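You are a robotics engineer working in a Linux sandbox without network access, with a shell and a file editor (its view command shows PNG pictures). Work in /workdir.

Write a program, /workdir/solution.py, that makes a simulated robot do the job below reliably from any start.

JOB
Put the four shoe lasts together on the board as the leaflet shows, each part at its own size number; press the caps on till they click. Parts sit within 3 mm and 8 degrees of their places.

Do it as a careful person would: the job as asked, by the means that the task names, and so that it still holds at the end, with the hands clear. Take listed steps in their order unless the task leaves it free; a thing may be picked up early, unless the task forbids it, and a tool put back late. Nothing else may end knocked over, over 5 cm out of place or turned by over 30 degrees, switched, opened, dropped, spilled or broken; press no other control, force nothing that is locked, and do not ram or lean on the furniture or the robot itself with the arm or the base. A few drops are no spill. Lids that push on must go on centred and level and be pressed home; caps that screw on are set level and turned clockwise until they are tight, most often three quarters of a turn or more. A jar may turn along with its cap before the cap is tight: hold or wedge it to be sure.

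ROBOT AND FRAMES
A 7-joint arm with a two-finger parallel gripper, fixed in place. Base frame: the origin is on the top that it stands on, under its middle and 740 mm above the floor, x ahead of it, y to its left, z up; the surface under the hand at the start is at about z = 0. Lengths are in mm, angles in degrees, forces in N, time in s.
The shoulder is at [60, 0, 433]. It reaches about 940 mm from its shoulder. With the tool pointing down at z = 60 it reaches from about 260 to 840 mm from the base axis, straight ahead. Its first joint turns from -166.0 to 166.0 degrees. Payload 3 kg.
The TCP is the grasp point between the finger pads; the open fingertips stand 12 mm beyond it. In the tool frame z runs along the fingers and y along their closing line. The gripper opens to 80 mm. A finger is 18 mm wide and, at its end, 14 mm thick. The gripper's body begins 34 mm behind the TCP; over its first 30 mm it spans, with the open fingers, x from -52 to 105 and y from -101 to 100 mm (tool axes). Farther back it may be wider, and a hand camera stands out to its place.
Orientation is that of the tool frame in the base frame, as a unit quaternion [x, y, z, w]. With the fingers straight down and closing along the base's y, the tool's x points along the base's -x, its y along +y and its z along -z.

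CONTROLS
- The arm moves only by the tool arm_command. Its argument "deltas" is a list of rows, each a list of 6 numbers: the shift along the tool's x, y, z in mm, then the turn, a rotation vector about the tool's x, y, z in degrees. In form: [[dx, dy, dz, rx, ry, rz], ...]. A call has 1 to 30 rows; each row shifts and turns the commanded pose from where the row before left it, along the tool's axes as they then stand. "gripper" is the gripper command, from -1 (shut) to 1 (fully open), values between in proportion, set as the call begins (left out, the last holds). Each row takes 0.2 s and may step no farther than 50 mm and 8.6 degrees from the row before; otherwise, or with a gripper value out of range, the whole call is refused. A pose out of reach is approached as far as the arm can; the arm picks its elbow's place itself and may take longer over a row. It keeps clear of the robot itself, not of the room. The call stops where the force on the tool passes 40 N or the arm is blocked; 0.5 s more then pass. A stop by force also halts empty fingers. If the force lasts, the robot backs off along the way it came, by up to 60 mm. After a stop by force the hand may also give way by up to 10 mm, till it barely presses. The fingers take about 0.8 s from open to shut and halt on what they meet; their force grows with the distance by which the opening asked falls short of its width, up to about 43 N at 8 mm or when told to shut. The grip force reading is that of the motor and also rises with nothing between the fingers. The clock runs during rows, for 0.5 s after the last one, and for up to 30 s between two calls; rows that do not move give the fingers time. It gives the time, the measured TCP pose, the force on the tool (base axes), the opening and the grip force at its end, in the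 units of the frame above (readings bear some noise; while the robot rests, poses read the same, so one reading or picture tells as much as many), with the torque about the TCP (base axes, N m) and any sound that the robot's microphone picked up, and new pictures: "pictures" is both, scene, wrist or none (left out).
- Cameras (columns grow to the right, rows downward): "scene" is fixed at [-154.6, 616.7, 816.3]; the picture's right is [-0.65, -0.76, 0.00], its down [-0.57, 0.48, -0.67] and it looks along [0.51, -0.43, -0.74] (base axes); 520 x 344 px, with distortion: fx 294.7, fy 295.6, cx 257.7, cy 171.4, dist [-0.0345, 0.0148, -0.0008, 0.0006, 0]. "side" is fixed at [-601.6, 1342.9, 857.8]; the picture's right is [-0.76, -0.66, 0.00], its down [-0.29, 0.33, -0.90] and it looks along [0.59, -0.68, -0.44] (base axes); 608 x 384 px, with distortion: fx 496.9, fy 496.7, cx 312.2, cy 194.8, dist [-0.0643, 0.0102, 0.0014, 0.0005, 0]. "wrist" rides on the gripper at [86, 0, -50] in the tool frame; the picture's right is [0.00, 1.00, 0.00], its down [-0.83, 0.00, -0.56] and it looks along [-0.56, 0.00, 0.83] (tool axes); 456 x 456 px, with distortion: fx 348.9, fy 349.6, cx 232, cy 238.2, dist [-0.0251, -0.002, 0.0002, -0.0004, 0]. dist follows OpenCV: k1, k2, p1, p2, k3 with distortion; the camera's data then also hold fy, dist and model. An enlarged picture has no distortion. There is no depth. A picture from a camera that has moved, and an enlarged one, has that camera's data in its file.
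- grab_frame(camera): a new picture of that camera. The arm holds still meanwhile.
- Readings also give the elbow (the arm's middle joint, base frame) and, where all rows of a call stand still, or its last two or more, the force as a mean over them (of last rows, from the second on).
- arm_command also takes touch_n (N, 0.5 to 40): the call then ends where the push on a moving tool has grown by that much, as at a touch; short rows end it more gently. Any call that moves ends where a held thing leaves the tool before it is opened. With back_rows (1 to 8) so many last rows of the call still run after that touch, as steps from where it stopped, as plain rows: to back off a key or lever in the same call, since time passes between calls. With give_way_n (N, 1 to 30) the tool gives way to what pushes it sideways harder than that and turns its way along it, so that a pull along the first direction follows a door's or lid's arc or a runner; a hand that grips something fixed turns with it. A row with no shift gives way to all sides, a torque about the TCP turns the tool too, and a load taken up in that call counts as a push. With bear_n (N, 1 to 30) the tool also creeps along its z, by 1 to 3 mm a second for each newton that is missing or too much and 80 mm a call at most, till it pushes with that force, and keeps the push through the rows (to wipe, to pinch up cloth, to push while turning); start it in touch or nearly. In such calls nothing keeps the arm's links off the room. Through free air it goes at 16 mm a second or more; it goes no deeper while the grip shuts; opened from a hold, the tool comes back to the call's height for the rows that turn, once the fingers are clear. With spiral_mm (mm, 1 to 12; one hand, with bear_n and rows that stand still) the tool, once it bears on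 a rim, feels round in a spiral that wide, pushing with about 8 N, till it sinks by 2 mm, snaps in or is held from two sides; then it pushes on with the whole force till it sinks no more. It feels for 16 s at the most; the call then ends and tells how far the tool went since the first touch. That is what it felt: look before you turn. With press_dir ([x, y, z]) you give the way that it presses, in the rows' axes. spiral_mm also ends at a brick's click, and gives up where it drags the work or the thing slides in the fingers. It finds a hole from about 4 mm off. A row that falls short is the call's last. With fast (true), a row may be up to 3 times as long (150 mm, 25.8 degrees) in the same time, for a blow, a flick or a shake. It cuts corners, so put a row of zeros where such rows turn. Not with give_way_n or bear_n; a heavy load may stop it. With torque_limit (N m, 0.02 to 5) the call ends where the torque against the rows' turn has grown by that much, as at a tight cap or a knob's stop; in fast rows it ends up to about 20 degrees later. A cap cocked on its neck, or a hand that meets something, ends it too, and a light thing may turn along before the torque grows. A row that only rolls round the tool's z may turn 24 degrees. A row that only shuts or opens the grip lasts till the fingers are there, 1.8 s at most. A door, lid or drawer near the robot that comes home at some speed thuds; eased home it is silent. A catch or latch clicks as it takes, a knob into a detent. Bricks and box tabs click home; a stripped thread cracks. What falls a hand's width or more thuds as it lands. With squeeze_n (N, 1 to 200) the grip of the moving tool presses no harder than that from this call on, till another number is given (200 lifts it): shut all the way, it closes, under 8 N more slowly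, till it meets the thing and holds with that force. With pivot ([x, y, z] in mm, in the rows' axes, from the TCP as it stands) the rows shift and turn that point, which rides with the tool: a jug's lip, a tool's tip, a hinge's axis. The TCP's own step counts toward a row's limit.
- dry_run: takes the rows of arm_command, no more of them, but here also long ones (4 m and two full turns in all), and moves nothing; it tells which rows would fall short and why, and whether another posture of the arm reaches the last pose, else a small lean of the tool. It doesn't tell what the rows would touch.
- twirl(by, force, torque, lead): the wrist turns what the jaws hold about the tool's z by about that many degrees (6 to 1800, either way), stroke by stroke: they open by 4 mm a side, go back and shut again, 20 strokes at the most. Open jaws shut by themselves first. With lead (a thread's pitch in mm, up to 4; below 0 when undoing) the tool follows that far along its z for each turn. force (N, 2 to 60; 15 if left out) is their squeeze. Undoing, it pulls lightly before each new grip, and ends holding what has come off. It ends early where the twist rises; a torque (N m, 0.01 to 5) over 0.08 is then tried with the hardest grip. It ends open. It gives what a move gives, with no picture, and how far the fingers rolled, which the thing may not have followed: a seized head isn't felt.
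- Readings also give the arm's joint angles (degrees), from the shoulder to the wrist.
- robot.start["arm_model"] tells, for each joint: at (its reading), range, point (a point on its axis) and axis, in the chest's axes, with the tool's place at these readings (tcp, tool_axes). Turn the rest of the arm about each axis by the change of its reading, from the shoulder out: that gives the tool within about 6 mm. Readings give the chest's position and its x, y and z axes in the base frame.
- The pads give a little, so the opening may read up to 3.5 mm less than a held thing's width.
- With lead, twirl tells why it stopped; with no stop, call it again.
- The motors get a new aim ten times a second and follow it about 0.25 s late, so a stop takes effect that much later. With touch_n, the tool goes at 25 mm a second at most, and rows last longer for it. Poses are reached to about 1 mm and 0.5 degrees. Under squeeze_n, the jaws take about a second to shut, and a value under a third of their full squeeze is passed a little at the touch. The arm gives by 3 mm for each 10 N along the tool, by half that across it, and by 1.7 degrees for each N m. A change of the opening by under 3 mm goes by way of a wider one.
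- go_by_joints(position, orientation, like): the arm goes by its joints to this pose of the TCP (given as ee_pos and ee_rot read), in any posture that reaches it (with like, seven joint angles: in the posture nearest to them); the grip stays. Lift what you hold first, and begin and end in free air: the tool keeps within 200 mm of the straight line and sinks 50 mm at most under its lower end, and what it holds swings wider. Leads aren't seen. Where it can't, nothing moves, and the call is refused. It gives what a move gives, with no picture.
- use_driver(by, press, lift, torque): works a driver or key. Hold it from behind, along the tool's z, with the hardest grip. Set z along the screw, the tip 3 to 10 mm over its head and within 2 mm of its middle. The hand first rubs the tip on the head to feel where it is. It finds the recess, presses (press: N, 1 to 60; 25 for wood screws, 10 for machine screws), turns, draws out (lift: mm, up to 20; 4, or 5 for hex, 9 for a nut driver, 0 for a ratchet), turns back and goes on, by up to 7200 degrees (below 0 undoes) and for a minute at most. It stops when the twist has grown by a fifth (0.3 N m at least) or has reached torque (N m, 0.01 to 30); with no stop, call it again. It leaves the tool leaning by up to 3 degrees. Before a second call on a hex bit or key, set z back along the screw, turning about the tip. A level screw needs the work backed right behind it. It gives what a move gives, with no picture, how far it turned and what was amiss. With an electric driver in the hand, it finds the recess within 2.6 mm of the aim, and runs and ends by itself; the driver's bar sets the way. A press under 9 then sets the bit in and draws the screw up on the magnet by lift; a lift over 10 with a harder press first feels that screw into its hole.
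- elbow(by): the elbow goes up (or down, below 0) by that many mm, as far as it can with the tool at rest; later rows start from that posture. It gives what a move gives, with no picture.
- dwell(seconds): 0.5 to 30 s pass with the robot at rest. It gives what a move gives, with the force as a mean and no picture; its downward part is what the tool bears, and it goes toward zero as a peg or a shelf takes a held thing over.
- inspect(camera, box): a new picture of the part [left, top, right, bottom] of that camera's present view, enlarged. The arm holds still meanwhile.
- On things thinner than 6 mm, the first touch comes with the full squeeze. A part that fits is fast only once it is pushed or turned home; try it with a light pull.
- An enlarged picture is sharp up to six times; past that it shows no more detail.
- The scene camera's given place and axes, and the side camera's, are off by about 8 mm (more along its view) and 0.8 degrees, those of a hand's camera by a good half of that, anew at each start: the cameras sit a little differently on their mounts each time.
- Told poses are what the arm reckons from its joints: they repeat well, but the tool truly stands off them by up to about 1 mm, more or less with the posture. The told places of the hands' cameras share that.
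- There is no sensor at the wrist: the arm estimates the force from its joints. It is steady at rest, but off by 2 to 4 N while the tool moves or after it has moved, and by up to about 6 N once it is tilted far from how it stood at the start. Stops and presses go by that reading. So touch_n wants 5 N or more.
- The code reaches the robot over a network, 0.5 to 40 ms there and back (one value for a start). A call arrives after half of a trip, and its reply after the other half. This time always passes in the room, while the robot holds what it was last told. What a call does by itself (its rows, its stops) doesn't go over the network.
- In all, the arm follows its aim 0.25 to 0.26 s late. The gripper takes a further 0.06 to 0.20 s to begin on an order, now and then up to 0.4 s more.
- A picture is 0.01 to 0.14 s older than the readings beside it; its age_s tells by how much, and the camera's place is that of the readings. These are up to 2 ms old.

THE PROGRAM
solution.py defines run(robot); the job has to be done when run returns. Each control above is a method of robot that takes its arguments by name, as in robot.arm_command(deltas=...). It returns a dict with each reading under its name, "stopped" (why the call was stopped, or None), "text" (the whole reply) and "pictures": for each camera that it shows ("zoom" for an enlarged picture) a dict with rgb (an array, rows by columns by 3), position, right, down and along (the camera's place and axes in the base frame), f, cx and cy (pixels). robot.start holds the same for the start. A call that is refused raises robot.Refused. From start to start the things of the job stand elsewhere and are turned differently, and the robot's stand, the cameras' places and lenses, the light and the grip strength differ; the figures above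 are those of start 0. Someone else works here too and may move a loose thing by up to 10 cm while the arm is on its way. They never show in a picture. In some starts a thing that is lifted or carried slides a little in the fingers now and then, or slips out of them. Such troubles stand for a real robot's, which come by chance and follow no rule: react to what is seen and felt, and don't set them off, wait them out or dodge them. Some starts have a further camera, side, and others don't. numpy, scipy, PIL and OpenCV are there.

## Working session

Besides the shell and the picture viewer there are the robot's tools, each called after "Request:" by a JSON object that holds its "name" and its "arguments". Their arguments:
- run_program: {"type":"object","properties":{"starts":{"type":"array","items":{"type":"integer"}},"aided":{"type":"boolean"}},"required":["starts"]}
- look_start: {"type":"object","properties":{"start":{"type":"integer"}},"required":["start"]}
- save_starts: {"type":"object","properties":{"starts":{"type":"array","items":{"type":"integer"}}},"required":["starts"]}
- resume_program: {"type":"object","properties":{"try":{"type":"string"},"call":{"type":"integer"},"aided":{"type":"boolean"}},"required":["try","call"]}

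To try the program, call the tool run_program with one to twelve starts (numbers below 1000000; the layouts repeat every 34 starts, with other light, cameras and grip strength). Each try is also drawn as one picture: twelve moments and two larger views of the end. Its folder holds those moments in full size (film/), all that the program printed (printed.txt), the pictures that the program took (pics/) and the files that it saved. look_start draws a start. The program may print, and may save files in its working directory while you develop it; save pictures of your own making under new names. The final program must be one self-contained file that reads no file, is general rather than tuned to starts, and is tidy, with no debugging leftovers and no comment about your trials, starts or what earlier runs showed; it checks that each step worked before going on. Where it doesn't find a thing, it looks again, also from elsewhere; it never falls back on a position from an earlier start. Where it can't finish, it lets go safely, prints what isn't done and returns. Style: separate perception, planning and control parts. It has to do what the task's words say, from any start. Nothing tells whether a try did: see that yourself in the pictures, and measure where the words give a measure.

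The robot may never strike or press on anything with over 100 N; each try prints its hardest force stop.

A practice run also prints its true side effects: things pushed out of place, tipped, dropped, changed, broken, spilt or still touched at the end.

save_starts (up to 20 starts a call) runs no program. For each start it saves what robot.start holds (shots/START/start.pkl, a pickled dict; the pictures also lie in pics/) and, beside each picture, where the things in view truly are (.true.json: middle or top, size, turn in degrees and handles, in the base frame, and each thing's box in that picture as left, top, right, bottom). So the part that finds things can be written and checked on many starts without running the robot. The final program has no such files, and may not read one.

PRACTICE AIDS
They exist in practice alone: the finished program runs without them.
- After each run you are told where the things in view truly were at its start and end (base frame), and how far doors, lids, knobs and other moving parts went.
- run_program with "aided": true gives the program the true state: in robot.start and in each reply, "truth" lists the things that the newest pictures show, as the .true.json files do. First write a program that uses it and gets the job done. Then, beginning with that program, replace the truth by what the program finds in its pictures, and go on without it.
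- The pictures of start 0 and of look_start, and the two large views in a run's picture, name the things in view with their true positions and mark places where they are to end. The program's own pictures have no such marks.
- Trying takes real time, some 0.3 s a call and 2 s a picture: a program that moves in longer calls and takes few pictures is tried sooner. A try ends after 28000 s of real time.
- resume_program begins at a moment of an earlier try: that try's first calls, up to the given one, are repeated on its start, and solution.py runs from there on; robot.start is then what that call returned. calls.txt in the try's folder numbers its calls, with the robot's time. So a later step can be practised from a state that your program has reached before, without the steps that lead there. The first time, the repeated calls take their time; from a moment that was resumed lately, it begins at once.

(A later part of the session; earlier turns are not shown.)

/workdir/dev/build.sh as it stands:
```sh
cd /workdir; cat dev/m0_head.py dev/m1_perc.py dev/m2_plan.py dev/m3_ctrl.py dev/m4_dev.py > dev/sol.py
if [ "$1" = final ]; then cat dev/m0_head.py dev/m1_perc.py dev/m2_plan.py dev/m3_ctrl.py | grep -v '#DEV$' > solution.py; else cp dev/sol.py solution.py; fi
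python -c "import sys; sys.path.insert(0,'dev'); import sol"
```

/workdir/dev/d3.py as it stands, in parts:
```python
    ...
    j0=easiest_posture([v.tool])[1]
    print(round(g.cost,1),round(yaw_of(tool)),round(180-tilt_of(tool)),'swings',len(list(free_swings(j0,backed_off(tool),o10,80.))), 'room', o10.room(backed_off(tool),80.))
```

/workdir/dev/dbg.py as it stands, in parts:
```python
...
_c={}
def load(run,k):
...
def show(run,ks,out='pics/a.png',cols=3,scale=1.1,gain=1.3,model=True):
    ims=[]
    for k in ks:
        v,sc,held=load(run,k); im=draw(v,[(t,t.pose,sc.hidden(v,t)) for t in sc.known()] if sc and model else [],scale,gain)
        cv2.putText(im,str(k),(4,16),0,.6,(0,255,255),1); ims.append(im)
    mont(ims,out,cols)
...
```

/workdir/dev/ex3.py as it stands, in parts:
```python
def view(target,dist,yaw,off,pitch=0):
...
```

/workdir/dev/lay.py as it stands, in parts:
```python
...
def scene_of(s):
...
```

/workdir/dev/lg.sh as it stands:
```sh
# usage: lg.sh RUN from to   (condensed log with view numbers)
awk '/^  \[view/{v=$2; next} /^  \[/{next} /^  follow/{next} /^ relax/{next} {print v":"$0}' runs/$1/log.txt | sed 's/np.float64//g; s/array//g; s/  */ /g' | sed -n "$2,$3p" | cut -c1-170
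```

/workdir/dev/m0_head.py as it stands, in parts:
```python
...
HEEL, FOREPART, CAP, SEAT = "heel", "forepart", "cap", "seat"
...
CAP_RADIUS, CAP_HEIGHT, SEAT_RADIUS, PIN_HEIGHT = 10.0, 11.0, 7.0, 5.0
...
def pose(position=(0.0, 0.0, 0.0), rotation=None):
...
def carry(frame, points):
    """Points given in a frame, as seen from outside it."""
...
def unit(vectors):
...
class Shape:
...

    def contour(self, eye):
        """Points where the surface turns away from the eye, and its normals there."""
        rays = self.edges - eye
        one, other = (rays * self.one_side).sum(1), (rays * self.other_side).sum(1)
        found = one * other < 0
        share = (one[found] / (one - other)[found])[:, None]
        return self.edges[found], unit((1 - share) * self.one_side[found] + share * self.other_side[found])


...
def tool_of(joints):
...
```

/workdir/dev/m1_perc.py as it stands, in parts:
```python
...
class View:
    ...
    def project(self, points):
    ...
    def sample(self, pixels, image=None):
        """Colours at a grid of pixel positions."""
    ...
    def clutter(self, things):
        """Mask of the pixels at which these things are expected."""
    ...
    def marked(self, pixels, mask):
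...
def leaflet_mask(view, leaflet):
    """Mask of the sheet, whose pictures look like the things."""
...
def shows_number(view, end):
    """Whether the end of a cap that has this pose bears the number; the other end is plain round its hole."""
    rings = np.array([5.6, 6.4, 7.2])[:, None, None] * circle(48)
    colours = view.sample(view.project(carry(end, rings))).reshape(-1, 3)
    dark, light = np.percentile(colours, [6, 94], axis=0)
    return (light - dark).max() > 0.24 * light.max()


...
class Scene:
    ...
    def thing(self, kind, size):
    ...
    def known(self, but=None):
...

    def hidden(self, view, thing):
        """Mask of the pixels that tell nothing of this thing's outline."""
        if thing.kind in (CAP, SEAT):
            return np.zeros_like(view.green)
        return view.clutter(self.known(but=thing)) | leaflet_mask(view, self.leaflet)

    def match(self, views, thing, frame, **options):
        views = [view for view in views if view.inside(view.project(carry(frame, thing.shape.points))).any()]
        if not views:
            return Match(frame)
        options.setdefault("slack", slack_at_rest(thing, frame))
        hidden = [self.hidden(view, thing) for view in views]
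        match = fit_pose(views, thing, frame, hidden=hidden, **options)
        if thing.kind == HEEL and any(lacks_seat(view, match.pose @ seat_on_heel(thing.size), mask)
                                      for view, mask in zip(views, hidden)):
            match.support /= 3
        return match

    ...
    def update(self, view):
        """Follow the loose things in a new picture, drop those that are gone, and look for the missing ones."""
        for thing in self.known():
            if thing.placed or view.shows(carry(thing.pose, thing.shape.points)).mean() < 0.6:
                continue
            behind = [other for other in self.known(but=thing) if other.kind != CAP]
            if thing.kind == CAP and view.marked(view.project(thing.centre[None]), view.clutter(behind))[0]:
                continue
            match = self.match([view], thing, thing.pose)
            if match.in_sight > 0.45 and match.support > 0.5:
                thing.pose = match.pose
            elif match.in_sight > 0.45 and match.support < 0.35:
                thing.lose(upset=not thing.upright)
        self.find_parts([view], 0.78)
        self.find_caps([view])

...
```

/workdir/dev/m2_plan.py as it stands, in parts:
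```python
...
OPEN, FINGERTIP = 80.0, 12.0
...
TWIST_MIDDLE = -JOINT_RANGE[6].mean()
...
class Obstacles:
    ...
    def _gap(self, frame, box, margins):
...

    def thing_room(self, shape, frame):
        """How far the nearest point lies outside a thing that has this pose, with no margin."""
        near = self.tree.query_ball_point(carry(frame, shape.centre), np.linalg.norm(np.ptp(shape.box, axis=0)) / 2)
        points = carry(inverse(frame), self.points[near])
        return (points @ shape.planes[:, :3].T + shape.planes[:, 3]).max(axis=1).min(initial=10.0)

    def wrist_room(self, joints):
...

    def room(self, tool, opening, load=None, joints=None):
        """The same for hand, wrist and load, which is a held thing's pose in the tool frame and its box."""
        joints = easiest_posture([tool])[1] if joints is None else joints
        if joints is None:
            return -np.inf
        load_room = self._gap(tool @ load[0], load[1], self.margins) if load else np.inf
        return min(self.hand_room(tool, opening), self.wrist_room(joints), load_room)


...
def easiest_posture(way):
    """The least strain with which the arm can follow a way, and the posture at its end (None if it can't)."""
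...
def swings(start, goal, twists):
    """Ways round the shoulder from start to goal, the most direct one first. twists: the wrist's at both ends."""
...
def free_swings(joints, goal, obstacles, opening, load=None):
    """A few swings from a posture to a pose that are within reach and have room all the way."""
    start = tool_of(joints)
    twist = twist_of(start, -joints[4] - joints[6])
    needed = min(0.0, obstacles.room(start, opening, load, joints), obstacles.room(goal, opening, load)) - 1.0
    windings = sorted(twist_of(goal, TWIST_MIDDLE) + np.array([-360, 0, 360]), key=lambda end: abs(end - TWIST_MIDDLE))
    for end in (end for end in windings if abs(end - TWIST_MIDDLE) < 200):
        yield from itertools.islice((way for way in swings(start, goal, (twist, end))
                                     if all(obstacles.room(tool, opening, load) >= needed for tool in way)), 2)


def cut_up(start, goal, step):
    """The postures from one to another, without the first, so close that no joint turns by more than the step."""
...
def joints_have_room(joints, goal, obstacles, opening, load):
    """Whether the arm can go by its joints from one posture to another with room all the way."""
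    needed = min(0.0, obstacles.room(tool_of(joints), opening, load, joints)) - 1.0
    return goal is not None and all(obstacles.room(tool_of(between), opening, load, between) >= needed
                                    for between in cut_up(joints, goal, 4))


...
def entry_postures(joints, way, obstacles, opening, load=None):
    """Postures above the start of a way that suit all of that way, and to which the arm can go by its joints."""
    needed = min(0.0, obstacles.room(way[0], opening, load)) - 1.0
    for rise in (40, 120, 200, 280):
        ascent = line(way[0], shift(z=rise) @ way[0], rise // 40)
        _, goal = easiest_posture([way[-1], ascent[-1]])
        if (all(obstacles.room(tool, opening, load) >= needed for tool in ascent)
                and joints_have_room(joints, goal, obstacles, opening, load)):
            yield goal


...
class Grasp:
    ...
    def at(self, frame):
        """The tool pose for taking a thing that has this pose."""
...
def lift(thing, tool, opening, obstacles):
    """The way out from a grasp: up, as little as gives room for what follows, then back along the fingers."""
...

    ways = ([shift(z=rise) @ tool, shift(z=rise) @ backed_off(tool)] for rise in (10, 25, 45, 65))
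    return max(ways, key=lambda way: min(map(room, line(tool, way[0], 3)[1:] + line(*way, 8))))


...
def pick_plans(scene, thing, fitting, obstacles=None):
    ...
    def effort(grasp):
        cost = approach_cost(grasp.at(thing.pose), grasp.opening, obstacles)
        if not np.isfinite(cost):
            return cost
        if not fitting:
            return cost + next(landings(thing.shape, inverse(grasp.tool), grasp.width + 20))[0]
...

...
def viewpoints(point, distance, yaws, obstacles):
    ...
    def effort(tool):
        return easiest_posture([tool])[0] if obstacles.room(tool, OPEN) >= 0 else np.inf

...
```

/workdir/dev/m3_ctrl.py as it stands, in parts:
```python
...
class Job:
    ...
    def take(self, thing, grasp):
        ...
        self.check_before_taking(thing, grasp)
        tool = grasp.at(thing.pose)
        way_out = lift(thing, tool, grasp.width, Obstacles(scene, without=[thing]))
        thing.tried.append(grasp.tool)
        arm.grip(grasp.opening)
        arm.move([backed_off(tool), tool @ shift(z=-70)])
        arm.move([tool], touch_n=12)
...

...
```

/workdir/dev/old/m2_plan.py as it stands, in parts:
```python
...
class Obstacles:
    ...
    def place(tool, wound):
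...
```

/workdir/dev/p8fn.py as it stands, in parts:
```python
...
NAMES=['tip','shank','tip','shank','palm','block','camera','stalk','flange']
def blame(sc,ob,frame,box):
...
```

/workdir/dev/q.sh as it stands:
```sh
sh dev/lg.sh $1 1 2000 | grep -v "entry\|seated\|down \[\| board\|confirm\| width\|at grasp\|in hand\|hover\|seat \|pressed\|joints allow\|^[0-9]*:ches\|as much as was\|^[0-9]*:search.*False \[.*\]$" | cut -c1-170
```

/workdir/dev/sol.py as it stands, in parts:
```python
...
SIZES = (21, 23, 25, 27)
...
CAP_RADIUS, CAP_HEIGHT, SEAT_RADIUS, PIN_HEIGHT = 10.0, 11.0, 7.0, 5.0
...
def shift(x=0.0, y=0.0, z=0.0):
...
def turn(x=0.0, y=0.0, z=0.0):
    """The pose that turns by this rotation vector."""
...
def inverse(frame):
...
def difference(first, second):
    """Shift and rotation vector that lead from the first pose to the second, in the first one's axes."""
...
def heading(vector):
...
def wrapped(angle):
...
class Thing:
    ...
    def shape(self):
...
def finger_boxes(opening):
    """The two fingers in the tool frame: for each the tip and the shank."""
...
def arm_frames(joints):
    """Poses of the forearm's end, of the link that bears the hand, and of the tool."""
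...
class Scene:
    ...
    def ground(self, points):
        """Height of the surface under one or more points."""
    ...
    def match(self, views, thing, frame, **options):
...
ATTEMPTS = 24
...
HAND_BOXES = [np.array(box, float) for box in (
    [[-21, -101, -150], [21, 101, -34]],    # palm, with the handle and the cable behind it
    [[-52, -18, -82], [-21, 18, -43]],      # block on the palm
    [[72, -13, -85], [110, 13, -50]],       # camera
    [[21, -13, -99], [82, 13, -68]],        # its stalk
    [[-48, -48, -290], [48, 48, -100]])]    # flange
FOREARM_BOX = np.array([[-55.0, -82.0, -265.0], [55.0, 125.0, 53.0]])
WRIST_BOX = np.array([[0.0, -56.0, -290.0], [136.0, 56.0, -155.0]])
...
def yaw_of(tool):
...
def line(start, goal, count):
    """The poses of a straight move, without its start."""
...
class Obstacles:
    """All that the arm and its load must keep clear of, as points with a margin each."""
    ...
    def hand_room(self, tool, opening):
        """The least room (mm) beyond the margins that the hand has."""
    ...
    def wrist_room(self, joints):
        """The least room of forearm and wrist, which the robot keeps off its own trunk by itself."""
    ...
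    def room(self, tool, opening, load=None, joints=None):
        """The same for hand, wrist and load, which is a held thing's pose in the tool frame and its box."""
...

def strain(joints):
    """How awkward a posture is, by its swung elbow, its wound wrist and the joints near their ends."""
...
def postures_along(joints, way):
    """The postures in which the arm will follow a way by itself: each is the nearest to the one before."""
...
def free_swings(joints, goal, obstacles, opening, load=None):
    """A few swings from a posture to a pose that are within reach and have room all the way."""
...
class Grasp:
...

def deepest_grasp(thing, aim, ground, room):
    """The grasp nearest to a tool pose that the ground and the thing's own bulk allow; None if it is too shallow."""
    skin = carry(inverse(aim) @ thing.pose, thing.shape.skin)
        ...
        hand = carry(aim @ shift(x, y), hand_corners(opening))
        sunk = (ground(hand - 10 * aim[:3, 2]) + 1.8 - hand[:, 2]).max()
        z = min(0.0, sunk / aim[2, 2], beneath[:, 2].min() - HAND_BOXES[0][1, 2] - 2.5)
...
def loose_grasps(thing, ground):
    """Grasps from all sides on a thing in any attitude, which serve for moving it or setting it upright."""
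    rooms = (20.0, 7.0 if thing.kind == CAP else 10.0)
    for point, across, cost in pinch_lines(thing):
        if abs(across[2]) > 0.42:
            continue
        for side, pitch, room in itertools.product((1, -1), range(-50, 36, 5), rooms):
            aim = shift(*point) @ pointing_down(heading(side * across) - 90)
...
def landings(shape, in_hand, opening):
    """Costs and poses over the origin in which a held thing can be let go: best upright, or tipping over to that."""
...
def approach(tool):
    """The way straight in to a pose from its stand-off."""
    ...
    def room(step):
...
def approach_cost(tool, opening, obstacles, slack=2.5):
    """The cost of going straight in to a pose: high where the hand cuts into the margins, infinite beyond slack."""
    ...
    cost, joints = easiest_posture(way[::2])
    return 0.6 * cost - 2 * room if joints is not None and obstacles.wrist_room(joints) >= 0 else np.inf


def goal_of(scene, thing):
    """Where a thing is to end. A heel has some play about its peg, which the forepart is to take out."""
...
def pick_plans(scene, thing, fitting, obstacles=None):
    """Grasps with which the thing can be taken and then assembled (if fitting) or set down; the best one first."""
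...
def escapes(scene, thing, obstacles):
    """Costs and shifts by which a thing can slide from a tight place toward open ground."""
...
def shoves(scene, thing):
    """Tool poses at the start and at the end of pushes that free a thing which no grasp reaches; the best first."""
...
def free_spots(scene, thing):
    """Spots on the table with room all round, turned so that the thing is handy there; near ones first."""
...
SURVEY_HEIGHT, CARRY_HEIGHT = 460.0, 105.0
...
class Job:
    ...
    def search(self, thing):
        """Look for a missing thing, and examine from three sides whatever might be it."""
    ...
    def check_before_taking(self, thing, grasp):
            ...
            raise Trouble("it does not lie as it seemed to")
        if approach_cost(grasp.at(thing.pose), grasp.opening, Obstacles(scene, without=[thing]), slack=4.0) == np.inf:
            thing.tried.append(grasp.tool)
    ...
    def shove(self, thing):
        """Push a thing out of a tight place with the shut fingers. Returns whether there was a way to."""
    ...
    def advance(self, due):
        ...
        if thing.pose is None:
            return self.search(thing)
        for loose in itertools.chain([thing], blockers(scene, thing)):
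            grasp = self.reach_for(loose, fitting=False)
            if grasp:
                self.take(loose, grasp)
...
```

```bash
cd /workdir && export OMP_NUM_THREADS=1 OPENBLAS_NUM_THREADS=1 && cat > dev/e5.py <<'E'
import sys; sys.path.insert(0,'dev')
from dbg import *
import dbg
v,sc,held=load('023_start1',134)
inh=dbg._c['023_start1'][135]['state']['in_hand']; held.pose=v.tool@inh
ob=Obstacles(sc,without=[held],margin=10.); load_=(inh,held.shape.box)
j=np.array([27.5,23.8,-15.2,161.2,-20.5,-15.3,24.5]); j=next(postures_along(j,[v.tool])); print(v.tool[:3,3],j,'start',ob.hand_room(v.tool,19),ob.wrist_room(j),ob.room(v.tool,19,load_,j))
ob0=Obstacles(sc,without=[held],margin=0.)
spots, best = free_spots(sc, held), landings(held.shape, inh, 39.1)
goals = (spot @ landing for _, landing in itertools.islice(best, 0, 60, 12) for spot in spots)
n=0
for goal in goals:
    if approach_cost(goal@inverse(inh),39.1,ob0,slack=1.)==np.inf: continue
    high=shift(z=max(45.0, CARRY_HEIGHT - goal[2, 3])) @ goal@inverse(inh)
    print('goal',goal[:3,3],'room',ob.room(high,19,load_),ob.hand_room(high,19))
    for way in free_swings(j,high,ob,19,load_):
        fine=[s for e in itertools.pairwise([v.tool]+way) for s in line(*e,4)]
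        print('  ',len(way),np.array([ob.hand_room(t,19) for t in way]).round().astype(int),'fine min',min(ob.hand_room(t,19) for t in fine), 'nearest to stop',min(np.linalg.norm(t[:3,3]-[463,-99,112]) for t in fine))
    n+=1
    if n>4: break
E
python dev/e5.py
```

```text
[418.63 101.04 123.53] [ 26.61  21.11 -14.97 161.54 -21.98 -12.65  25.  ] start 10.0 10.0 10.0
goal [ 462.36 -178.19   20.38] room -inf 10.0
   19 [ 10  10  10  -2 -13 -20 -25 -29 -30 -31 -32 -32 -31 -26 -18  -9   4  10  10] fine min -32.60965780994192 nearest to stop 5.415402046651849
   19 [ 10  10  10  -2 -13 -20 -25 -29 -30 -31 -32 -32 -31 -26 -18  -9   4  10  10] fine min -32.60965780994192 nearest to stop 5.415402046651849
goal [ 467.49 -185.93   20.38] room 10.0 10.0
   19 [10 10 10 10 10 10 10 10 10 10 10 10 10 10 10 10 10 10 10] fine min 9.770656634105361 nearest to stop 68.85146887036478
   21 [10 10 10 10 10 10 10 10 10 10 10 10 10 10 10 10 10 10 10 10 10] fine min 10.0 nearest to stop 87.46518106452322
goal [ 463.72 -185.17   20.38] room 10.0 10.0
   24 [10 10 10 10 10 10 10 10 10 10  8  4  9 10 10 10 10 10 10 10 10 10 10 10] fine min 3.2249363927498322 nearest to stop 68.84061527849587
   25 [10 10 10 10 10 10 10 10 10 10 10 10  5 10 10 10 10 10 10 10 10 10 10 10 10] fine min 3.1701273639830383 nearest to stop 89.82511262974829
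goal [ 426.88 -194.08   20.38] room -inf 10.0
   19 [ 10  10  10   3  -8 -16 -19 -20 -22 -22 -20 -17 -14  -6   4  10  10  10  10] fine min -22.545078865036785 nearest to stop 16.327186305395465
   19 [ 10  10  10   3  -8 -16 -19 -20 -22 -22 -20 -17 -14  -6   4  10  10  10  10] fine min -22.545078865036785 nearest to stop 16.327186305395465
goal [ 431.45 -202.17   20.38] room 10.0 10.0
   19 [10 10 10 10 10 10 10 10 10 10 10 10 10 10 10 10 10 10 10] fine min 10.0 nearest to stop 69.07162134624457
   21 [10 10 10 10 10 10 10 10 10 10 10 10 10 10 10 10 10 10 10 10 10] fine min 10.0 nearest to stop 111.87390219038024
```

```bash
cd /workdir && export OMP_NUM_THREADS=1 OPENBLAS_NUM_THREADS=1 && mkdir -p dev/old3 && cp dev/m*.py dev/old3/ && cat > dev/ed.py <<'E'
def sub(path,a,b,n=1):
    s=open(path).read(); assert s.count(a)==n,(path,s.count(a),a[:60]); open(path,'w').write(s.replace(a,b))
H,P,L,C='dev/m0_head.py','dev/m1_perc.py','dev/m2_plan.py','dev/m3_ctrl.py'
E
cat > /tmp/e.py <<'E'
import sys; sys.path.insert(0,'dev')
from ed import *
sub(P,'''    colours = view.sample(view.project(carry(end, rings))).reshape(-1, 3)
    dark, light = np.percentile(colours, [6, 94], axis=0)
    return (light - dark).max() > 0.24 * light.max()
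''','''    colours = view.sample(view.project(carry(end, rings)))
    shading = ndimage.median_filter(colours, size=(1, 13, 1), mode="wrap")
    return np.percentile(np.abs(colours - shading).max(axis=2) / (shading.max(axis=2) + 10), 94) > 0.11
''')
sub(H,'''    def contour(self, eye):''','''    def gaps(self, points):
        """About how far these points lie outside the body."""
        return (points @ self.planes[:, :3].T + self.planes[:, 3]).max(axis=1)

    def contour(self, eye):''')
sub(L,'''        points = carry(inverse(frame), self.points[near])
        return (points @ shape.planes[:, :3].T + shape.planes[:, 3]).max(axis=1).min(initial=10.0)
''','''        return shape.gaps(carry(inverse(frame), self.points[near])).min(initial=10.0)
''')
sub(P,'''    def hidden(self, view, thing):
        """Mask of the pixels that tell nothing of this thing's outline."""
        if thing.kind in (CAP, SEAT):
            return np.zeros_like(view.green)
        return view.clutter(self.known(but=thing)) | leaflet_mask(view, self.leaflet)
''','''    def hidden(self, view, thing, frame):
        """Mask of the pixels that tell nothing of the outline of a thing that has this pose."""
        others = self.known(but=thing)
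        if thing.kind in (HEEL, FOREPART):
            return view.clutter(others) | leaflet_mask(view, self.leaflet)
        centre = carry(frame, thing.shape.centre)
        sight = centre + np.outer(range(12, 120, 4), unit(view.eye - centre))
        return view.clutter(other for other in others if thing.kind == CAP
                            and other.shape.gaps(carry(inverse(other.pose), sight)).min() < CAP_RADIUS - 2)
''')
sub(P,"hidden = [self.hidden(view, thing) for view in views]","hidden = [self.hidden(view, thing, frame) for view in views]")
sub(P,'''            behind = [other for other in self.known(but=thing) if other.kind != CAP]
            if thing.kind == CAP and view.marked(view.project(thing.centre[None]), view.clutter(behind))[0]:
                continue
''','')
sub(L,'''    def room(self, tool, opening, load=None, joints=None):
        """The same for hand, wrist and load, which is a held thing's pose in the tool frame and its box."""
        joints = easiest_posture([tool])[1] if joints is None else joints
        if joints is None:
            return -np.inf
        load_room = self._gap(tool @ load[0], load[1], self.margins) if load else np.inf
        return min(self.hand_room(tool, opening), self.wrist_room(joints), load_room)
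''','''    def rooms(self, tool, opening, load=None, joints=None):
        """The room of the hand, of the wrist and of the load: a held thing's pose in the tool frame, and its box."""
        joints = easiest_posture([tool])[1] if joints is None else joints
        return (self.hand_room(tool, opening), -np.inf if joints is None else self.wrist_room(joints),
                self._gap(tool @ load[0], load[1], self.margins) if load else 0.0)


def is_free(rooms, last=0.0):
    """Whether a way with these rooms leads through no tight place. It may start in one, and end as tight as last."""
    seen, had = [], -np.inf
    for room in rooms:
        seen.append(np.minimum(room, 0.0))
        had = np.maximum(had, seen[-1])
        if (seen[-1] < np.minimum(had, last) - 1.0).any():
            return False
    to_come = np.maximum.accumulate(seen[::-1])[::-1]
    return (seen >= np.minimum(np.maximum.accumulate(seen), to_come) - 1.0).all()
''')
sub(L,'''    needed = min(0.0, obstacles.room(start, opening, load, joints), obstacles.room(goal, opening, load)) - 1.0
''','''    first, last = obstacles.rooms(start, opening, load, joints), obstacles.rooms(goal, opening, load)
''')
sub(L,'''    for end in (end for end in windings if abs(end - TWIST_MIDDLE) < 200):
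        yield from itertools.islice((way for way in swings(start, goal, (twist, end))
                                     if all(obstacles.room(tool, opening, load) >= needed for tool in way)), 2)
''','''
    def has_room(way):
        return is_free(itertools.chain([first], (obstacles.rooms(tool, opening, load) for tool in way)), last)

    for end in (end for end in windings if abs(end - TWIST_MIDDLE) < 200):
        yield from itertools.islice(filter(has_room, swings(start, goal, (twist, end))), 2)
''')
sub(L,'''    needed = min(0.0, obstacles.room(tool_of(joints), opening, load, joints)) - 1.0
    return goal is not None and all(obstacles.room(tool_of(between), opening, load, between) >= needed
                                    for between in cut_up(joints, goal, 4))
''','''    return goal is not None and is_free(obstacles.rooms(tool_of(between), opening, load, between)
                                        for between in [joints, *cut_up(joints, goal, 4)])
''')
sub(L,'''    needed = min(0.0, obstacles.room(way[0], opening, load)) - 1.0
    for rise in (40, 120, 200, 280):
        ascent = line(way[0], shift(z=rise) @ way[0], rise // 40)
        _, goal = easiest_posture([way[-1], ascent[-1]])
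        if (all(obstacles.room(tool, opening, load) >= needed for tool in ascent)
''','''    for rise in (40, 120, 200, 280):
        ascent = way[:1] + line(way[0], shift(z=rise) @ way[0], rise // 40)
        _, goal = easiest_posture([way[-1], ascent[-1]])
        if (is_free(obstacles.rooms(tool, opening, load) for tool in ascent)
''')
sub(L,"if obstacles.room(tool, OPEN) >= 0 else np.inf","if min(obstacles.rooms(tool, OPEN)) >= 0 else np.inf")
sub(L,"for rise in (10, 25, 45, 65))","for rise in (10, 25, 45, 65, 1))")
sub(L,'''    def thing_room(self, shape, frame):''','''    def jaw_room(self, tool, opening):
        """The same for the space that the fingers sweep as they close."""
        return self._gap(tool, np.array([[-9.0, -opening / 2, -34.0], [9.0, opening / 2, FINGERTIP]]), self.margins)

    def thing_room(self, shape, frame):''')
sub(L,'''        cost = approach_cost(grasp.at(thing.pose), grasp.opening, obstacles)
        if not np.isfinite(cost):
            return cost
''','''        tool = grasp.at(thing.pose)
        cost = approach_cost(tool, grasp.opening, obstacles)
        if not np.isfinite(cost) or obstacles.jaw_room(tool, grasp.opening) < -3:
            return np.inf
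''')
E
python /tmp/e.py && sh dev/build.sh && sed -i 's/sc.hidden(v,t))/sc.hidden(v,t,t.pose))/' dev/dbg.py && sed -i 's/ob.room(v.tool,19,load_,j)/ob.rooms(v.tool,19,load_,j)/; s/ob.room(high/ob.rooms(high/' dev/e5.py && sed -i 's/o10.room(/o10.rooms(/' dev/d3.py && time python dev/e5.py | cut -c1-200
```

```text
[418.63 101.04 123.53] [ 26.61  21.11 -14.97 161.54 -21.98 -12.65  25.  ] start 10.0 10.0 (np.float64(10.0), np.float64(10.0), np.float64(10.0))
goal [ 462.36 -178.19   20.38] room (np.float64(10.0), -inf, np.float64(10.0)) 10.0
   23 [10 10 10 10 10 10 10 10  8  5  3  3  6 10 10 10 10 10 10 10 10 10 10] fine min 2.75505592348474 nearest to stop 68.73602734337723
   25 [10 10 10 10 10 10 10 10 10 10 10  9  7  7 10 10 10 10 10 10 10 10 10 10 10] fine min 7.362489055929409 nearest to stop 77.01729666846964
goal [ 467.49 -185.93   20.38] room (np.float64(10.0), np.float64(10.0), np.float64(10.0)) 10.0
   19 [10 10 10 10 10 10 10 10 10 10 10 10 10 10 10 10 10 10 10] fine min 9.770656634105361 nearest to stop 68.85146887036478
   21 [10 10 10 10 10 10 10 10 10 10 10 10 10 10 10 10 10 10 10 10 10] fine min 10.0 nearest to stop 87.46518106452322
goal [ 463.72 -185.17   20.38] room (np.float64(10.0), np.float64(10.0), np.float64(10.0)) 10.0
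   24 [10 10 10 10 10 10 10 10 10 10  8  4  9 10 10 10 10 10 10 10 10 10 10 10] fine min 3.2249363927498322 nearest to stop 68.84061527849587
   25 [10 10 10 10 10 10 10 10 10 10 10 10  5 10 10 10 10 10 10 10 10 10 10 10 10] fine min 3.1701273639830383 nearest to stop 89.82511262974829
goal [ 426.88 -194.08   20.38] room (np.float64(10.0), -inf, np.float64(10.0)) 10.0
   23 [10 10 10 10 10 10 10 10  9  5  4  5  7 10 10 10 10 10 10 10 10 10 10] fine min 3.8109091732113143 nearest to stop 68.9882925068729
   25 [10 10 10 10 10 10 10 10 10 10 10 10 10 10 10 10 10 10 10 10 10 10 10 10 10] fine min 10.0 nearest to stop 100.62009097254166
goal [ 431.45 -202.17   20.38] room (np.float64(10.0), np.float64(10.0), np.float64(10.0)) 10.0
   19 [10 10 10 10 10 10 10 10 10 10 10 10 10 10 10 10 10 10 10] fine min 10.0 nearest to stop 69.07162134624457
   21 [10 10 10 10 10 10 10 10 10 10 10 10 10 10 10 10 10 10 10 10 10] fine min 10.0 nearest to stop 111.87390219038024
real	0m1.922s
user	0m1.834s
sys	0m0.088s
```

```bash
cd /workdir && export OMP_NUM_THREADS=1 OPENBLAS_NUM_THREADS=1 && cat > /tmp/e.py <<'E'
import sys; sys.path.insert(0,'dev')
from ed import *
s=open(L).read(); a=s.index('def is_free('); b=s.index('def strain(')
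s=s[:a]+'''def is_free(rooms):
    """Whether a way with these rooms is free: it may start and end in tight places, but not lead through one."""
    rooms = np.minimum(rooms, 0.0)
    before, after = np.maximum.accumulate(rooms), np.maximum.accumulate(rooms[::-1])[::-1]
    return (rooms >= np.minimum(before, after) - 1.0).all()


'''+s[b:]; open(L,'w').write(s)
sub(L,'''    first, last = obstacles.rooms(start, opening, load, joints), obstacles.rooms(goal, opening, load)
''','''    first = obstacles.rooms(start, opening, load, joints)
''')
sub(L,'''
    def has_room(way):
        return is_free(itertools.chain([first], (obstacles.rooms(tool, opening, load) for tool in way)), last)

    for end in (end for end in windings if abs(end - TWIST_MIDDLE) < 200):
        yield from itertools.islice(filter(has_room, swings(start, goal, (twist, end))), 2)
''','''    for end in (end for end in windings if abs(end - TWIST_MIDDLE) < 200):
        yield from itertools.islice((way for way in swings(start, goal, (twist, end))
                                     if is_free([first] + [obstacles.rooms(tool, opening, load) for tool in way])), 2)
''')
sub(L,'''is_free(obstacles.rooms(tool_of(between), opening, load, between)
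                                        for between in [joints, *cut_up(joints, goal, 4)])''','''is_free([obstacles.rooms(tool_of(between), opening, load, between)
                                         for between in [joints, *cut_up(joints, goal, 4)]])''')
sub(L,"is_free(obstacles.rooms(tool, opening, load) for tool in ascent)","is_free([obstacles.rooms(tool, opening, load) for tool in ascent])")
E
python /tmp/e.py && sh dev/build.sh && time python dev/e5.py | cut -c1-100 | head -3; cat > dev/e6.py <<'E'
import sys; sys.path.insert(0,'dev')
from dbg import *
from p8fn import blame, NAMES
v,sc,held=load('023_start14',213); th=sc.thing(CAP,23); th.pose=shift(397.3,-97.2,14)
print(carry(inverse(sc.board),th.centre),[(str(t),t.placed) for t in sc.known()])
ob=Obstacles(sc,without=[th]); t=time.time()
for _ in range(100): ob.rooms(v.tool,80)
print('rooms ms',(time.time()-t)*10)
R=[]
for g in loose_grasps(th,sc.ground):
    tool=g.at(th.pose); R.append((min(ob.hand_room(w,g.opening) for w in approach(tool)),g))
for r,g in sorted(R,key=lambda r:-r[0])[:8]:
    tool=g.at(th.pose)
    b=min((blame(sc,ob,w,box),n,k) for k,w in enumerate(approach(tool)) for box,n in zip(finger_boxes(g.opening)+HAND_BOXES,NAMES))
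    print('    cost %.1f yaw %.0f up %.0f roll %.0f aside %.0f | %.1f %s %s k%d'%(g.cost,yaw_of(inverse(sc.board)@tool),np.degrees(np.arcsin(tool[2,0])),np.degrees(np.arcsin(tool[2,1])),g.aside,*b[0],b[1],b[2]))
for c,s in sorted(escapes(sc,th,ob),key=lambda e:e[0])[:8]: print(c,s@sc.board[:3,:3])
E
python dev/e6.py
```

```text
[418.63 101.04 123.53] [ 26.61  21.11 -14.97 161.54 -21.98 -12.65  25.  ] start 10.0 10.0 (np.float6
goal [ 462.36 -178.19   20.38] room (np.float64(10.0), -inf, np.float64(10.0)) 10.0
   23 [10 10 10 10 10 10 10 10  8  5  3  3  6 10 10 10 10 10 10 10 10 10 10] fine min 2.755055923484
[-37.97  76.84   5.5 ] [('heel 21', np.True_), ('heel 23', np.True_), ('heel 25', np.True_), ('heel 27', np.True_), ('forepart 21', np.True_), ('forepart 23', np.True_), ('forepart 25', np.True_), ('forepart 27', np.True_), ('cap 21', np.False_), ('cap 23', False), ('cap 25', np.False_), ('cap 27', np.True_)]
rooms ms 1.1198163032531738
    cost 4.5 yaw -80 up -5 roll 0 aside 26 | -2.8 pt [382. -69.  74.] block k4
    cost 10.1 yaw -250 up 10 roll 8 aside 26 | -3.2 pt [ 346. -137.   55.] palm k4
    cost 10.1 yaw -70 up -10 roll -8 aside -26 | -3.2 pt [ 346. -137.   55.] palm k4
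    cost 9.8 yaw -260 up -5 roll 8 aside 26 | -3.3 pt [ 405. -149.   89.] block k4
    cost 4.5 yaw -90 up -5 roll 0 aside -26 | -3.4 pt [409. -69.  75.] block k4
    cost 10.6 yaw -80 up -20 roll -8 aside -26 | -3.6 pt [ 339. -135.   51.] palm k4
    cost 9.8 yaw -250 up -5 roll 8 aside 26 | -3.7 pt [402. -78.  67.] palm k4
    cost 10.3 yaw -80 up -15 roll -8 aside -26 | -3.8 pt [375. -87.  28.] tip k4
-6.758442887856801 [-77.27  20.71   0.  ]
-6.734155358790747 [-77.27 -20.71   0.  ]
-6.330968212750471 [-80.   0.   0.]
-5.456634701720278 [-69.28  40.     0.  ]
-5.372620087292231 [-69.28 -40.     0.  ]
-4.856876338857494 [-38.64  10.35   0.  ]
-4.631220010982418 [-84.85  84.85   0.  ]
-4.186746036828091 [-34.64  20.     0.  ]
real	0m2.355s
user	0m2.289s
sys	0m0.068s
```

```bash
cd /workdir && export OMP_NUM_THREADS=1 OPENBLAS_NUM_THREADS=1 && cat > dev/p14.py <<'E'
"""Monte Carlo: caps between the lasts."""
import sys; sys.path.insert(0,'dev')
from lay import *
import sol
sol.log=lambda *a:None
def drop(seed):
    rng=np.random.default_rng(seed); s=int(rng.integers(34)); sc=scene_of(s)
    size=int(rng.choice(SIZES)); th=sc.thing(CAP,size)
    for t in sc.things:
        if t is not th and (t.kind!=CAP or rng.random()<.5): t.pose=goal_of(sc,t); t.placed=True
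    while True:
        p=[rng.uniform(-78,50),rng.choice([-92,0,92])+rng.uniform(-30,30),0]
        F=sc.board@shift(*p)@turn(z=rng.uniform(0,360))
        a=rng.random()
        if a<.35: F=F@shift(z=CAP_HEIGHT)@turn(y=180)
        elif a<.6: F=F@shift(z=CAP_RADIUS)@turn(y=90)@shift(z=-5.5)
        P=carry(F,th.shape.points)
        if min(o.shape.gaps(carry(inverse(o.pose),P)).min() for o in sc.known(but=th))>0:
            th.pose=F; return s,sc,th
if __name__=='__main__':
    bad=[]; n=[0,0,0]; N=range(int(sys.argv[1]),int(sys.argv[2])) if len(sys.argv)==3 else list(map(int,sys.argv[1].split(',')))
    for seed in N:
        s,sc,th=drop(seed)
        if next(pick_plans(sc,th,True),None): n[0]+=1
        elif next(pick_plans(sc,th,False),None): n[1]+=1
        elif next(shoves(sc,th),None): n[2]+=1
        else: bad.append(seed); print(seed,'lay',s,th,'board',carry(inverse(sc.board),th.centre).round(),'leaf',carry(inverse(sc.leaflet),sc.board[:3,3])[0].round(),'up',(inverse(sc.board)@th.pose)[:3,2].round(1),[t.size for t in sc.things if t.kind==CAP and t.placed],flush=True)
    print(n,len(bad),'of',len(N),','.join(map(str,bad)))
E
(timeout 570 python dev/p14.py 0 20 > /tmp/a1 & timeout 570 python dev/p14.py 20 40 > /tmp/a2; wait); cat /tmp/a1 /tmp/a2
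```

```text
15 lay 31 cap 25 board [-18.  16.  10.] leaf 148.0 up [ 0.2 -1.   0. ] [23, 27]
[3, 16, 0] 1 of 20 15
34 lay 2 cap 21 board [32.  5.  6.] leaf 125.0 up [0. 0. 1.] [25]
[5, 14, 0] 1 of 20 34
```

```bash
cd /workdir && export OMP_NUM_THREADS=1 OPENBLAS_NUM_THREADS=1 && cat > /tmp/e.py <<'E'
import sys; sys.path.insert(0,'dev')
from ed import *
sub(L,'''def deepest_grasp(thing, aim, ground, room):
    """The grasp nearest to a tool pose that the ground and the thing's own bulk allow; None if it is too shallow."""''','''def deepest_grasp(thing, aim, ground, room, height):
    """The grasp nearest to a tool pose that keeps this height over the ground; None if it is too shallow."""''')
sub(L,"(ground(hand - 10 * aim[:3, 2]) + 1.8 - hand[:, 2])","(ground(hand - 10 * aim[:3, 2]) + height - hand[:, 2])")
sub(L,'''    rooms = (20.0, 7.0 if thing.kind == CAP else 10.0)
''','''    fits = ((20.0, 1.8), (7.0, 1.8), (7.0, 5.3)) if thing.kind == CAP else ((20.0, 1.8), (10.0, 1.8))
''')
sub(L,"for side, pitch, room in itertools.product((1, -1), range(-50, 36, 5), rooms):","for side, pitch, (room, height) in itertools.product((1, -1), range(-50, 36, 5), fits):")
sub(L,"deepest_grasp(thing, aim, ground, room):","deepest_grasp(thing, aim, ground, room, height):")
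E
python /tmp/e.py && sh dev/build.sh && time python dev/e6.py | sed -n 3,6p; (timeout 570 python dev/p14.py 15,34 > /tmp/a1 & timeout 570 python dev/p14.py 40 70 > /tmp/a2; wait); cat /tmp/a1 /tmp/a2
```

```text
    cost 8.1 yaw -260 up -5 roll 0 aside 26 | -2.7 pt [409. -77.  67.] palm k4
    cost 8.1 yaw -270 up -5 roll 0 aside -26 | -2.7 pt [359. -80.  65.] palm k4
    cost 4.5 yaw -80 up -5 roll 0 aside 26 | -2.8 pt [382. -69.  74.] block k4
    cost 8.6 yaw -250 up 15 roll 0 aside 26 | -3.1 pt [ 346. -142.   62.] palm k4
34 lay 2 cap 21 board [32.  5.  6.] leaf 125.0 up [0. 0. 1.] [25]
[0, 1, 0] 1 of 2 34
43 lay 17 cap 25 board [ -3. 107.  10.] leaf 120.0 up [-0.1  1.   0. ] [21, 23]
44 lay 22 cap 21 board [-67.  74.   6.] leaf 122.0 up [0. 0. 1.] [23, 25]
[9, 19, 0] 2 of 30 43,44
real	0m36.151s
user	0m35.615s
sys	0m0.184s
```

```bash
cd /workdir && export OMP_NUM_THREADS=1 OPENBLAS_NUM_THREADS=1 && cat > dev/p15.py <<'E'
import sys; sys.path.insert(0,'dev')
from p14 import *
from p8fn import blame, NAMES
for seed in map(int,sys.argv[1:]):
    s,sc,th=drop(seed); print(seed,th.centre.round(),carry(inverse(sc.board),th.centre).round(),'board',sc.board[:2,3].round(),round(heading(sc.board[:,0])))
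    ob=Obstacles(sc,without=[th]); R=[]
    for g in loose_grasps(th,sc.ground):
        tool=g.at(th.pose); hr=ob.hand_room(tool,g.opening)
        if hr>-8: R.append((min(ob.hand_room(w,g.opening) for w in approach(tool)),g))
    for r,g in sorted(R,key=lambda r:-r[0])[:5]:
        tool=g.at(th.pose); c,j=easiest_posture(approach(tool)[::2])
        b=min((blame(sc,ob,w,box),n,k) for k,w in enumerate(approach(tool)) for box,n in zip(finger_boxes(g.opening)+HAND_BOXES,NAMES))
        w=min((blame(sc,ob,f,box),n) for f,box,n in zip(arm_frames(j),(FOREARM_BOX,WRIST_BOX),('forearm','wrist'))) if j is not None else ((0,'unreach'),'')
        print('    cost %.1f yaw %.0f up %.0f roll %.0f aside %.0f | %.1f %s %s k%d | %.1f %s %s | jaw %.1f'%(g.cost,wrapped(yaw_of(inverse(sc.board)@tool)),np.degrees(np.arcsin(tool[2,0])),np.degrees(np.arcsin(tool[2,1])),g.aside,*b[0],b[1],b[2],*w[0],w[1],ob.jaw_room(tool,g.opening)))
E
python dev/p15.py 34 43 44
```

```text
34 [190. 266.  20.] [32.  5.  6.] board [209. 291.] -135
    cost 9.2 yaw 85 up -25 roll 0 aside 26 | -3.8 pt [140. 215.  70.] palm k4 | 79.4 pt [ 66. 215. 100.] forearm | jaw -3.0
    cost 9.2 yaw 5 up 25 roll 0 aside 26 | -4.5 pt [157. 281.  39.] shank k4 | 44.9 pt [120.  60. 290.] wrist | jaw -11.7
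    cost 6.9 yaw -65 up -20 roll 0 aside 0 | -4.7 pt [212. 350.  77.] palm k4 | 74.6 pt [120.  60. 266.] forearm | jaw 0.5
    cost 8.9 yaw 75 up -25 roll -8 aside 0 | -4.8 pt [110. 215.  85.] palm k4 | 93.3 pt [202. 340.  77.] wrist | jaw -4.0
    cost 10.6 yaw -75 up -20 roll -8 aside -26 | -4.8 pt [140. 200.  70.] palm k4 | 33.0 pt [120.  60. 195.] forearm | jaw -0.2
43 [ 363. -165.   24.] [ -3. 107.  10.] board [359. -58.] -179
    cost 14.4 yaw 9 up 35 roll 8 aside 30 | -2.7 pt [ 318. -102.   46.] palm k4 | 101.9 pt [120. -60. 266.] wrist | jaw -11.3
    cost 8.4 yaw -91 up -5 roll -8 aside -26 | -2.7 pt [ 352. -182.   67.] palm k4 | 97.8 pt [ 140. -135.  100.] forearm | jaw 1.6
    cost 6.4 yaw -91 up -5 roll -8 aside 0 | -2.7 pt [ 352. -182.   67.] palm k4 | 69.1 pt [120. -60. 195.] forearm | jaw 1.6
    cost 6.4 yaw 89 up 5 roll 8 aside 0 | -2.7 pt [ 352. -182.   67.] palm k4 | 69.1 pt [120. -60. 195.] forearm | jaw 1.6
    cost 14.3 yaw -171 up -30 roll -8 aside -30 | -3.2 pt [ 352. -102.   68.] palm k4 | 112.1 pt [120. -60. 290.] wrist | jaw -11.7
44 [417. -36.  20.] [-67.  74.   6.] board [350.  38.] 180
    cost 11.2 yaw -170 up 30 roll 8 aside 26 | 0.8 board tip k4 | 55.0 pt leaf[-146.   30.] z258 wrist | jaw -12.0
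    cost 10.9 yaw -170 up 25 roll 8 aside 26 | 0.8 board tip k4 | 70.9 pt leaf[-79.  20.] z139 wrist | jaw -11.8
    cost 9.4 yaw -180 up 30 roll 0 aside 26 | -0.5 pt [417. -99.  70.] palm k4 | 56.3 pt leaf[-142.   10.] z251 wrist | jaw -11.1
    cost 10.6 yaw -170 up 20 roll 8 aside 26 | -2.8 pt [417. -93.  65.] palm k4 | 83.9 pt leaf[-79.  30.] z139 wrist | jaw -12.0
    cost 11.2 yaw -180 up 30 roll 8 aside 26 | -3.0 pt [417. -96.  69.] palm k4 | 51.5 pt leaf[-146.   50.] z258 wrist | jaw -11.9
```

```bash
cd /workdir && export OMP_NUM_THREADS=1 OPENBLAS_NUM_THREADS=1 && cat > /tmp/e.py <<'E'
import sys; sys.path.insert(0,'dev')
from ed import *
sub(L,"    return 0.6 * cost - 2 * room if joints is not None and obstacles.wrist_room(joints) >= 0 else np.inf\n",
"""    if joints is None or obstacles.wrist_room(joints) < 0:
        return np.inf
    return 0.6 * cost + max(-2 * room, -10 * room - 20)
""")
sub(L,"cost = approach_cost(tool, grasp.opening, obstacles)\n        if not","cost = approach_cost(tool, grasp.opening, obstacles, slack=2.5 if fitting else 3.8)\n        if not")
sub(C,"slack=4.0) == np.inf","slack=4.5) == np.inf")
sub(C,'''            return self.search(thing)
        for loose in''','''            return self.search(thing)
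        if thing.failures > ATTEMPTS / 3 and self.shove(thing):
            return
        for loose in''')
E
python /tmp/e.py && sh dev/build.sh && (python dev/p14.py 34,43,44 > /tmp/a1 & python dev/p7.py $(seq 0 33) > /tmp/a2; wait); cat /tmp/a1 /tmp/a2
```

```text
34 lay 2 cap 21 board [32.  5.  6.] leaf 125.0 up [0. 0. 1.] [25]
[0, 2, 0] 1 of 3 34
2 ['heel 25 [587. 173.] MOVE 2.4'] 1.7
4 ['forepart 27 [ 383. -330.] MOVE 4.6'] 2.7
5 ['cap 27 [627. 418.] MOVE 3.1'] 5.3
7 ['forepart 27 [ 398. -214.] MOVE 5.6', 'cap 21 [159. 117.] MOVE 3.0'] 10.3
9 ['forepart 21 [-122.  327.] MOVE 1.3'] 2.9
10 ['forepart 27 [ 374. -112.] NONE []'] 3.5
11 ['forepart 25 [ 664. -103.] MOVE 4.3'] 2.8
12 ['forepart 27 [ 366. -142.] MOVE 5.0'] 2.9
13 ['forepart 21 [615. 321.] MOVE 6.3'] 3.4
15 ['forepart 27 [ 400. -222.] MOVE 5.5', 'cap 27 [155. 224.] MOVE 3.1'] 6.1
18 ['heel 23 [220. 237.] MOVE 2.1', 'cap 27 [156.  74.] MOVE 3.2'] 6.6
20 ['forepart 25 [593. 411.] MOVE 5.5'] 2.1
22 ['forepart 23 [ 622. -322.] MOVE 8.8'] 3.7
28 ['heel 23 [-44. 275.] MOVE 2.8'] 2.1
29 ['cap 25 [ 588. -272.] MOVE 6.2'] 9.1
30 ['heel 23 [-85. 304.] MOVE 2.0'] 3.0
32 ['heel 21 [ 591. -356.] MOVE 4.8'] 2.5
33 ['forepart 27 [ 414. -163.] MOVE 5.5'] 2.0
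```

```bash
cd /workdir && export OMP_NUM_THREADS=1 OPENBLAS_NUM_THREADS=1 && sh dev/q.sh 021_start44 | grep -i "forepart 27\|shove\|set down"; cat > dev/e7.py <<'E'
import sys; sys.path.insert(0,'dev')
from lay import *
from p8fn import blame, NAMES
sc=scene_of(10)
for t in sc.things:
    if t.kind==HEEL or (t.kind==FOREPART and t.size!=27): t.pose=goal_of(sc,t); t.placed=True
th=sc.thing(FOREPART,27); print(sc.board[:2,3],heading(sc.board[:,0]),carry(inverse(sc.board),th.centre),heading(th.pose[:,0]))
ob=Obstacles(sc,without=[th]); R=[]
for g in loose_grasps(th,sc.ground):
    tool=g.at(th.pose); R.append((min(ob.hand_room(w,g.opening) for w in approach(tool)),g))
for r,g in sorted(R,key=lambda r:-r[0])[:5]:
    tool=g.at(th.pose); print(r,ob.jaw_room(tool,g.opening),easiest_posture(approach(tool)[::2])[0])
E
python dev/e7.py
```

```text
65:take forepart 27 [ 427.23 -111.36 0. ] tilt 0.00 cost 3.14 lean 10.00 t 252.20
68: set down forepart 27 [ 372.88 -316.76 3.08] 50.03 tilt 2.44 lean 8.00
72: identify forepart 27 [0.97] 0.70 [ 371.89 -315.92 -0.35]
72:take forepart 27 [ 371.9 -316.06 0. ] tilt 0.00 cost 0.00 lean 0.00 t 299.00
[346.64  68.01] 178.00000000000003 [-34.04 179.24  15.85] -174.0
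4.224386556782469 -4.20751867328795 0.003341944247672403
4.224386556782469 -4.20751867328795 0.003341944247672403
3.9582300069448593 -4.731342951920254 0.003590427490662387
3.9582300069448593 -4.731342951920254 0.003590427490662387
3.8966063924634655 -3.956806493364269 0.0031974540300248404
```

```bash
cd /workdir && export OMP_NUM_THREADS=1 OPENBLAS_NUM_THREADS=1 && cat > /tmp/e.py <<'E'
import sys; sys.path.insert(0,'dev')
from ed import *
s=open(L).read(); a=s.index('    def jaw_room('); b=s.index('    def thing_room(')
open(L,'w').write(s[:a]+s[b:])
sub(L,'''        tool = grasp.at(thing.pose)
        cost = approach_cost(tool, grasp.opening, obstacles, slack=2.5 if fitting else 3.8)
        if not np.isfinite(cost) or obstacles.jaw_room(tool, grasp.opening) < -3:
            return np.inf
''','''        tool, closing = grasp.at(thing.pose), np.linspace(grasp.width, grasp.opening, 3, endpoint=False)
        cost = approach_cost(tool, grasp.opening, obstacles, slack=2.5 if fitting else 3.8)
        if not np.isfinite(cost) or any(obstacles.hand_room(tool, opening) < -4.5 for opening in closing):
            return np.inf
''')
E
python /tmp/e.py && sh dev/build.sh && sed -i 's/ob.jaw_room(tool,g.opening)/ob.hand_room(tool,g.width)/' dev/p15.py dev/e7.py && (python dev/p14.py 15,43,44 > /tmp/a1 & python dev/p7.py 10 4 7 12 15 33 > /tmp/a2; wait); cat /tmp/a1 /tmp/a2; python dev/d5.py 023_start8:179:cap:25; cat > dev/e8.py <<'E'
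import sys; sys.path.insert(0,'dev')
from dbg import *
import dbg
run='023_start0'
load(run,0); n=len(dbg._c[run]); print(n)
E
python dev/e8.py; sh dev/q.sh 023_start0 | tail -22
```

```text
[0, 3, 0] 0 of 3 
10 ['forepart 27 [ 374. -112.] MOVE 9.4'] 3.1
4 ['forepart 27 [ 383. -330.] MOVE 4.6'] 2.6
7 ['forepart 27 [ 398. -214.] MOVE 5.6', 'cap 21 [159. 117.] MOVE 3.0'] 9.2
12 ['forepart 27 [ 366. -142.] MOVE 5.0'] 3.1
15 ['forepart 27 [ 400. -222.] MOVE 5.5', 'cap 27 [155. 224.] MOVE 3.1'] 6.3
33 ['forepart 27 [ 414. -163.] MOVE 5.5'] 2.2
023_start8:179:cap:25 [525.71 161.44   5.5 ] tilt 180 t 9.9
   grasp cost 9.5 lean 36 w 21 | landing cost 21.9 tilt 113 lean 31 | rise 10
222
177:take cap 27 [394.48 -21.81 14. ] tilt 0.00 cost 5.49 lean 25.00 t 1056.30
178:TROUBLE cap 27: it does not lie as it seemed to
183: identify cap 27 0.68 ((180.0), ([394.33, -21.58, 25. ]))
183:take cap 27 [394.33 -21.58 25. ] tilt 180.00 cost 5.49 lean 25.00 t 1085.70
184:TROUBLE cap 27: it does not lie as it seemed to
189: identify cap 27 0.68 ((0.0), ([394.5 , -21.59, 14. ]))
189:take cap 27 [394.5 -21.59 14. ] tilt 0.00 cost 5.49 lean 25.00 t 1113.70
190:TROUBLE cap 27: it does not lie as it seemed to
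195: identify cap 27 0.68 ((0.0), ([394.62, -21.69, 14. ]))
195:take cap 25 [ 397.95 -288.24 -0. ] tilt 0.00 cost 0.00 lean 0.00 t 1135.40
199:take cap 27 [394.62 -21.69 14. ] tilt 0.00 cost 10.34 lean 16.96 t 1166.60
201:TROUBLE cap 27: it is not between the fingers
202:take cap 27 [394.5 -21.53 14. ] tilt 0.00 cost 10.34 lean 16.96 t 1186.90
204:TROUBLE cap 27: it is not between the fingers
205:take cap 27 [394.46 -21.7 14. ] tilt 0.00 cost 10.34 lean 16.96 t 1206.70
207:TROUBLE cap 27: it is not between the fingers
208:take cap 27 [394.63 -21.88 14. ] tilt 0.00 cost 10.34 lean 16.96 t 1226.40
210:TROUBLE cap 27: it is not between the fingers
211:take cap 27 [394.56 -21.8 14. ] tilt 0.00 cost 10.34 lean 16.96 t 1246.40
213:TROUBLE cap 27: it is not between the fingers
214:take cap 27 [394.38 -21.84 14. ] tilt 0.00 cost 10.34 lean 16.96 t 1266.20
216:TROUBLE cap 27: it is not between the fingers
```

```bash
cd /workdir && export OMP_NUM_THREADS=1 OPENBLAS_NUM_THREADS=1 && cat > dev/e8.py <<'E'
import sys; sys.path.insert(0,'dev')
from dbg import *
for k in (178,184,200,201,204):
    v,sc,_=load('023_start0',k); th=sc.thing(CAP,27); m=sc.match([v],th,th.pose,reaches=(4,2,1.5)); print(k,m.support,m.in_sight,difference(th.pose,m.pose))
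show('023_start0',[178,184,200,201,204,195])
E
python dev/e8.py
```

```text
178 0.0 0.0 [0. 0. 0. 0. 0. 0.]
184 0.0 0.0 [0. 0. 0. 0. 0. 0.]
200 0.9714872074313791 0.4444444444444444 [-0.01  0.26 -0.    0.    0.   -0.  ]
201 0.0 0.0 [0. 0. 0. 0. 0. 0.]
204 0.0 0.0 [0. 0. 0. 0. 0. 0.]
```

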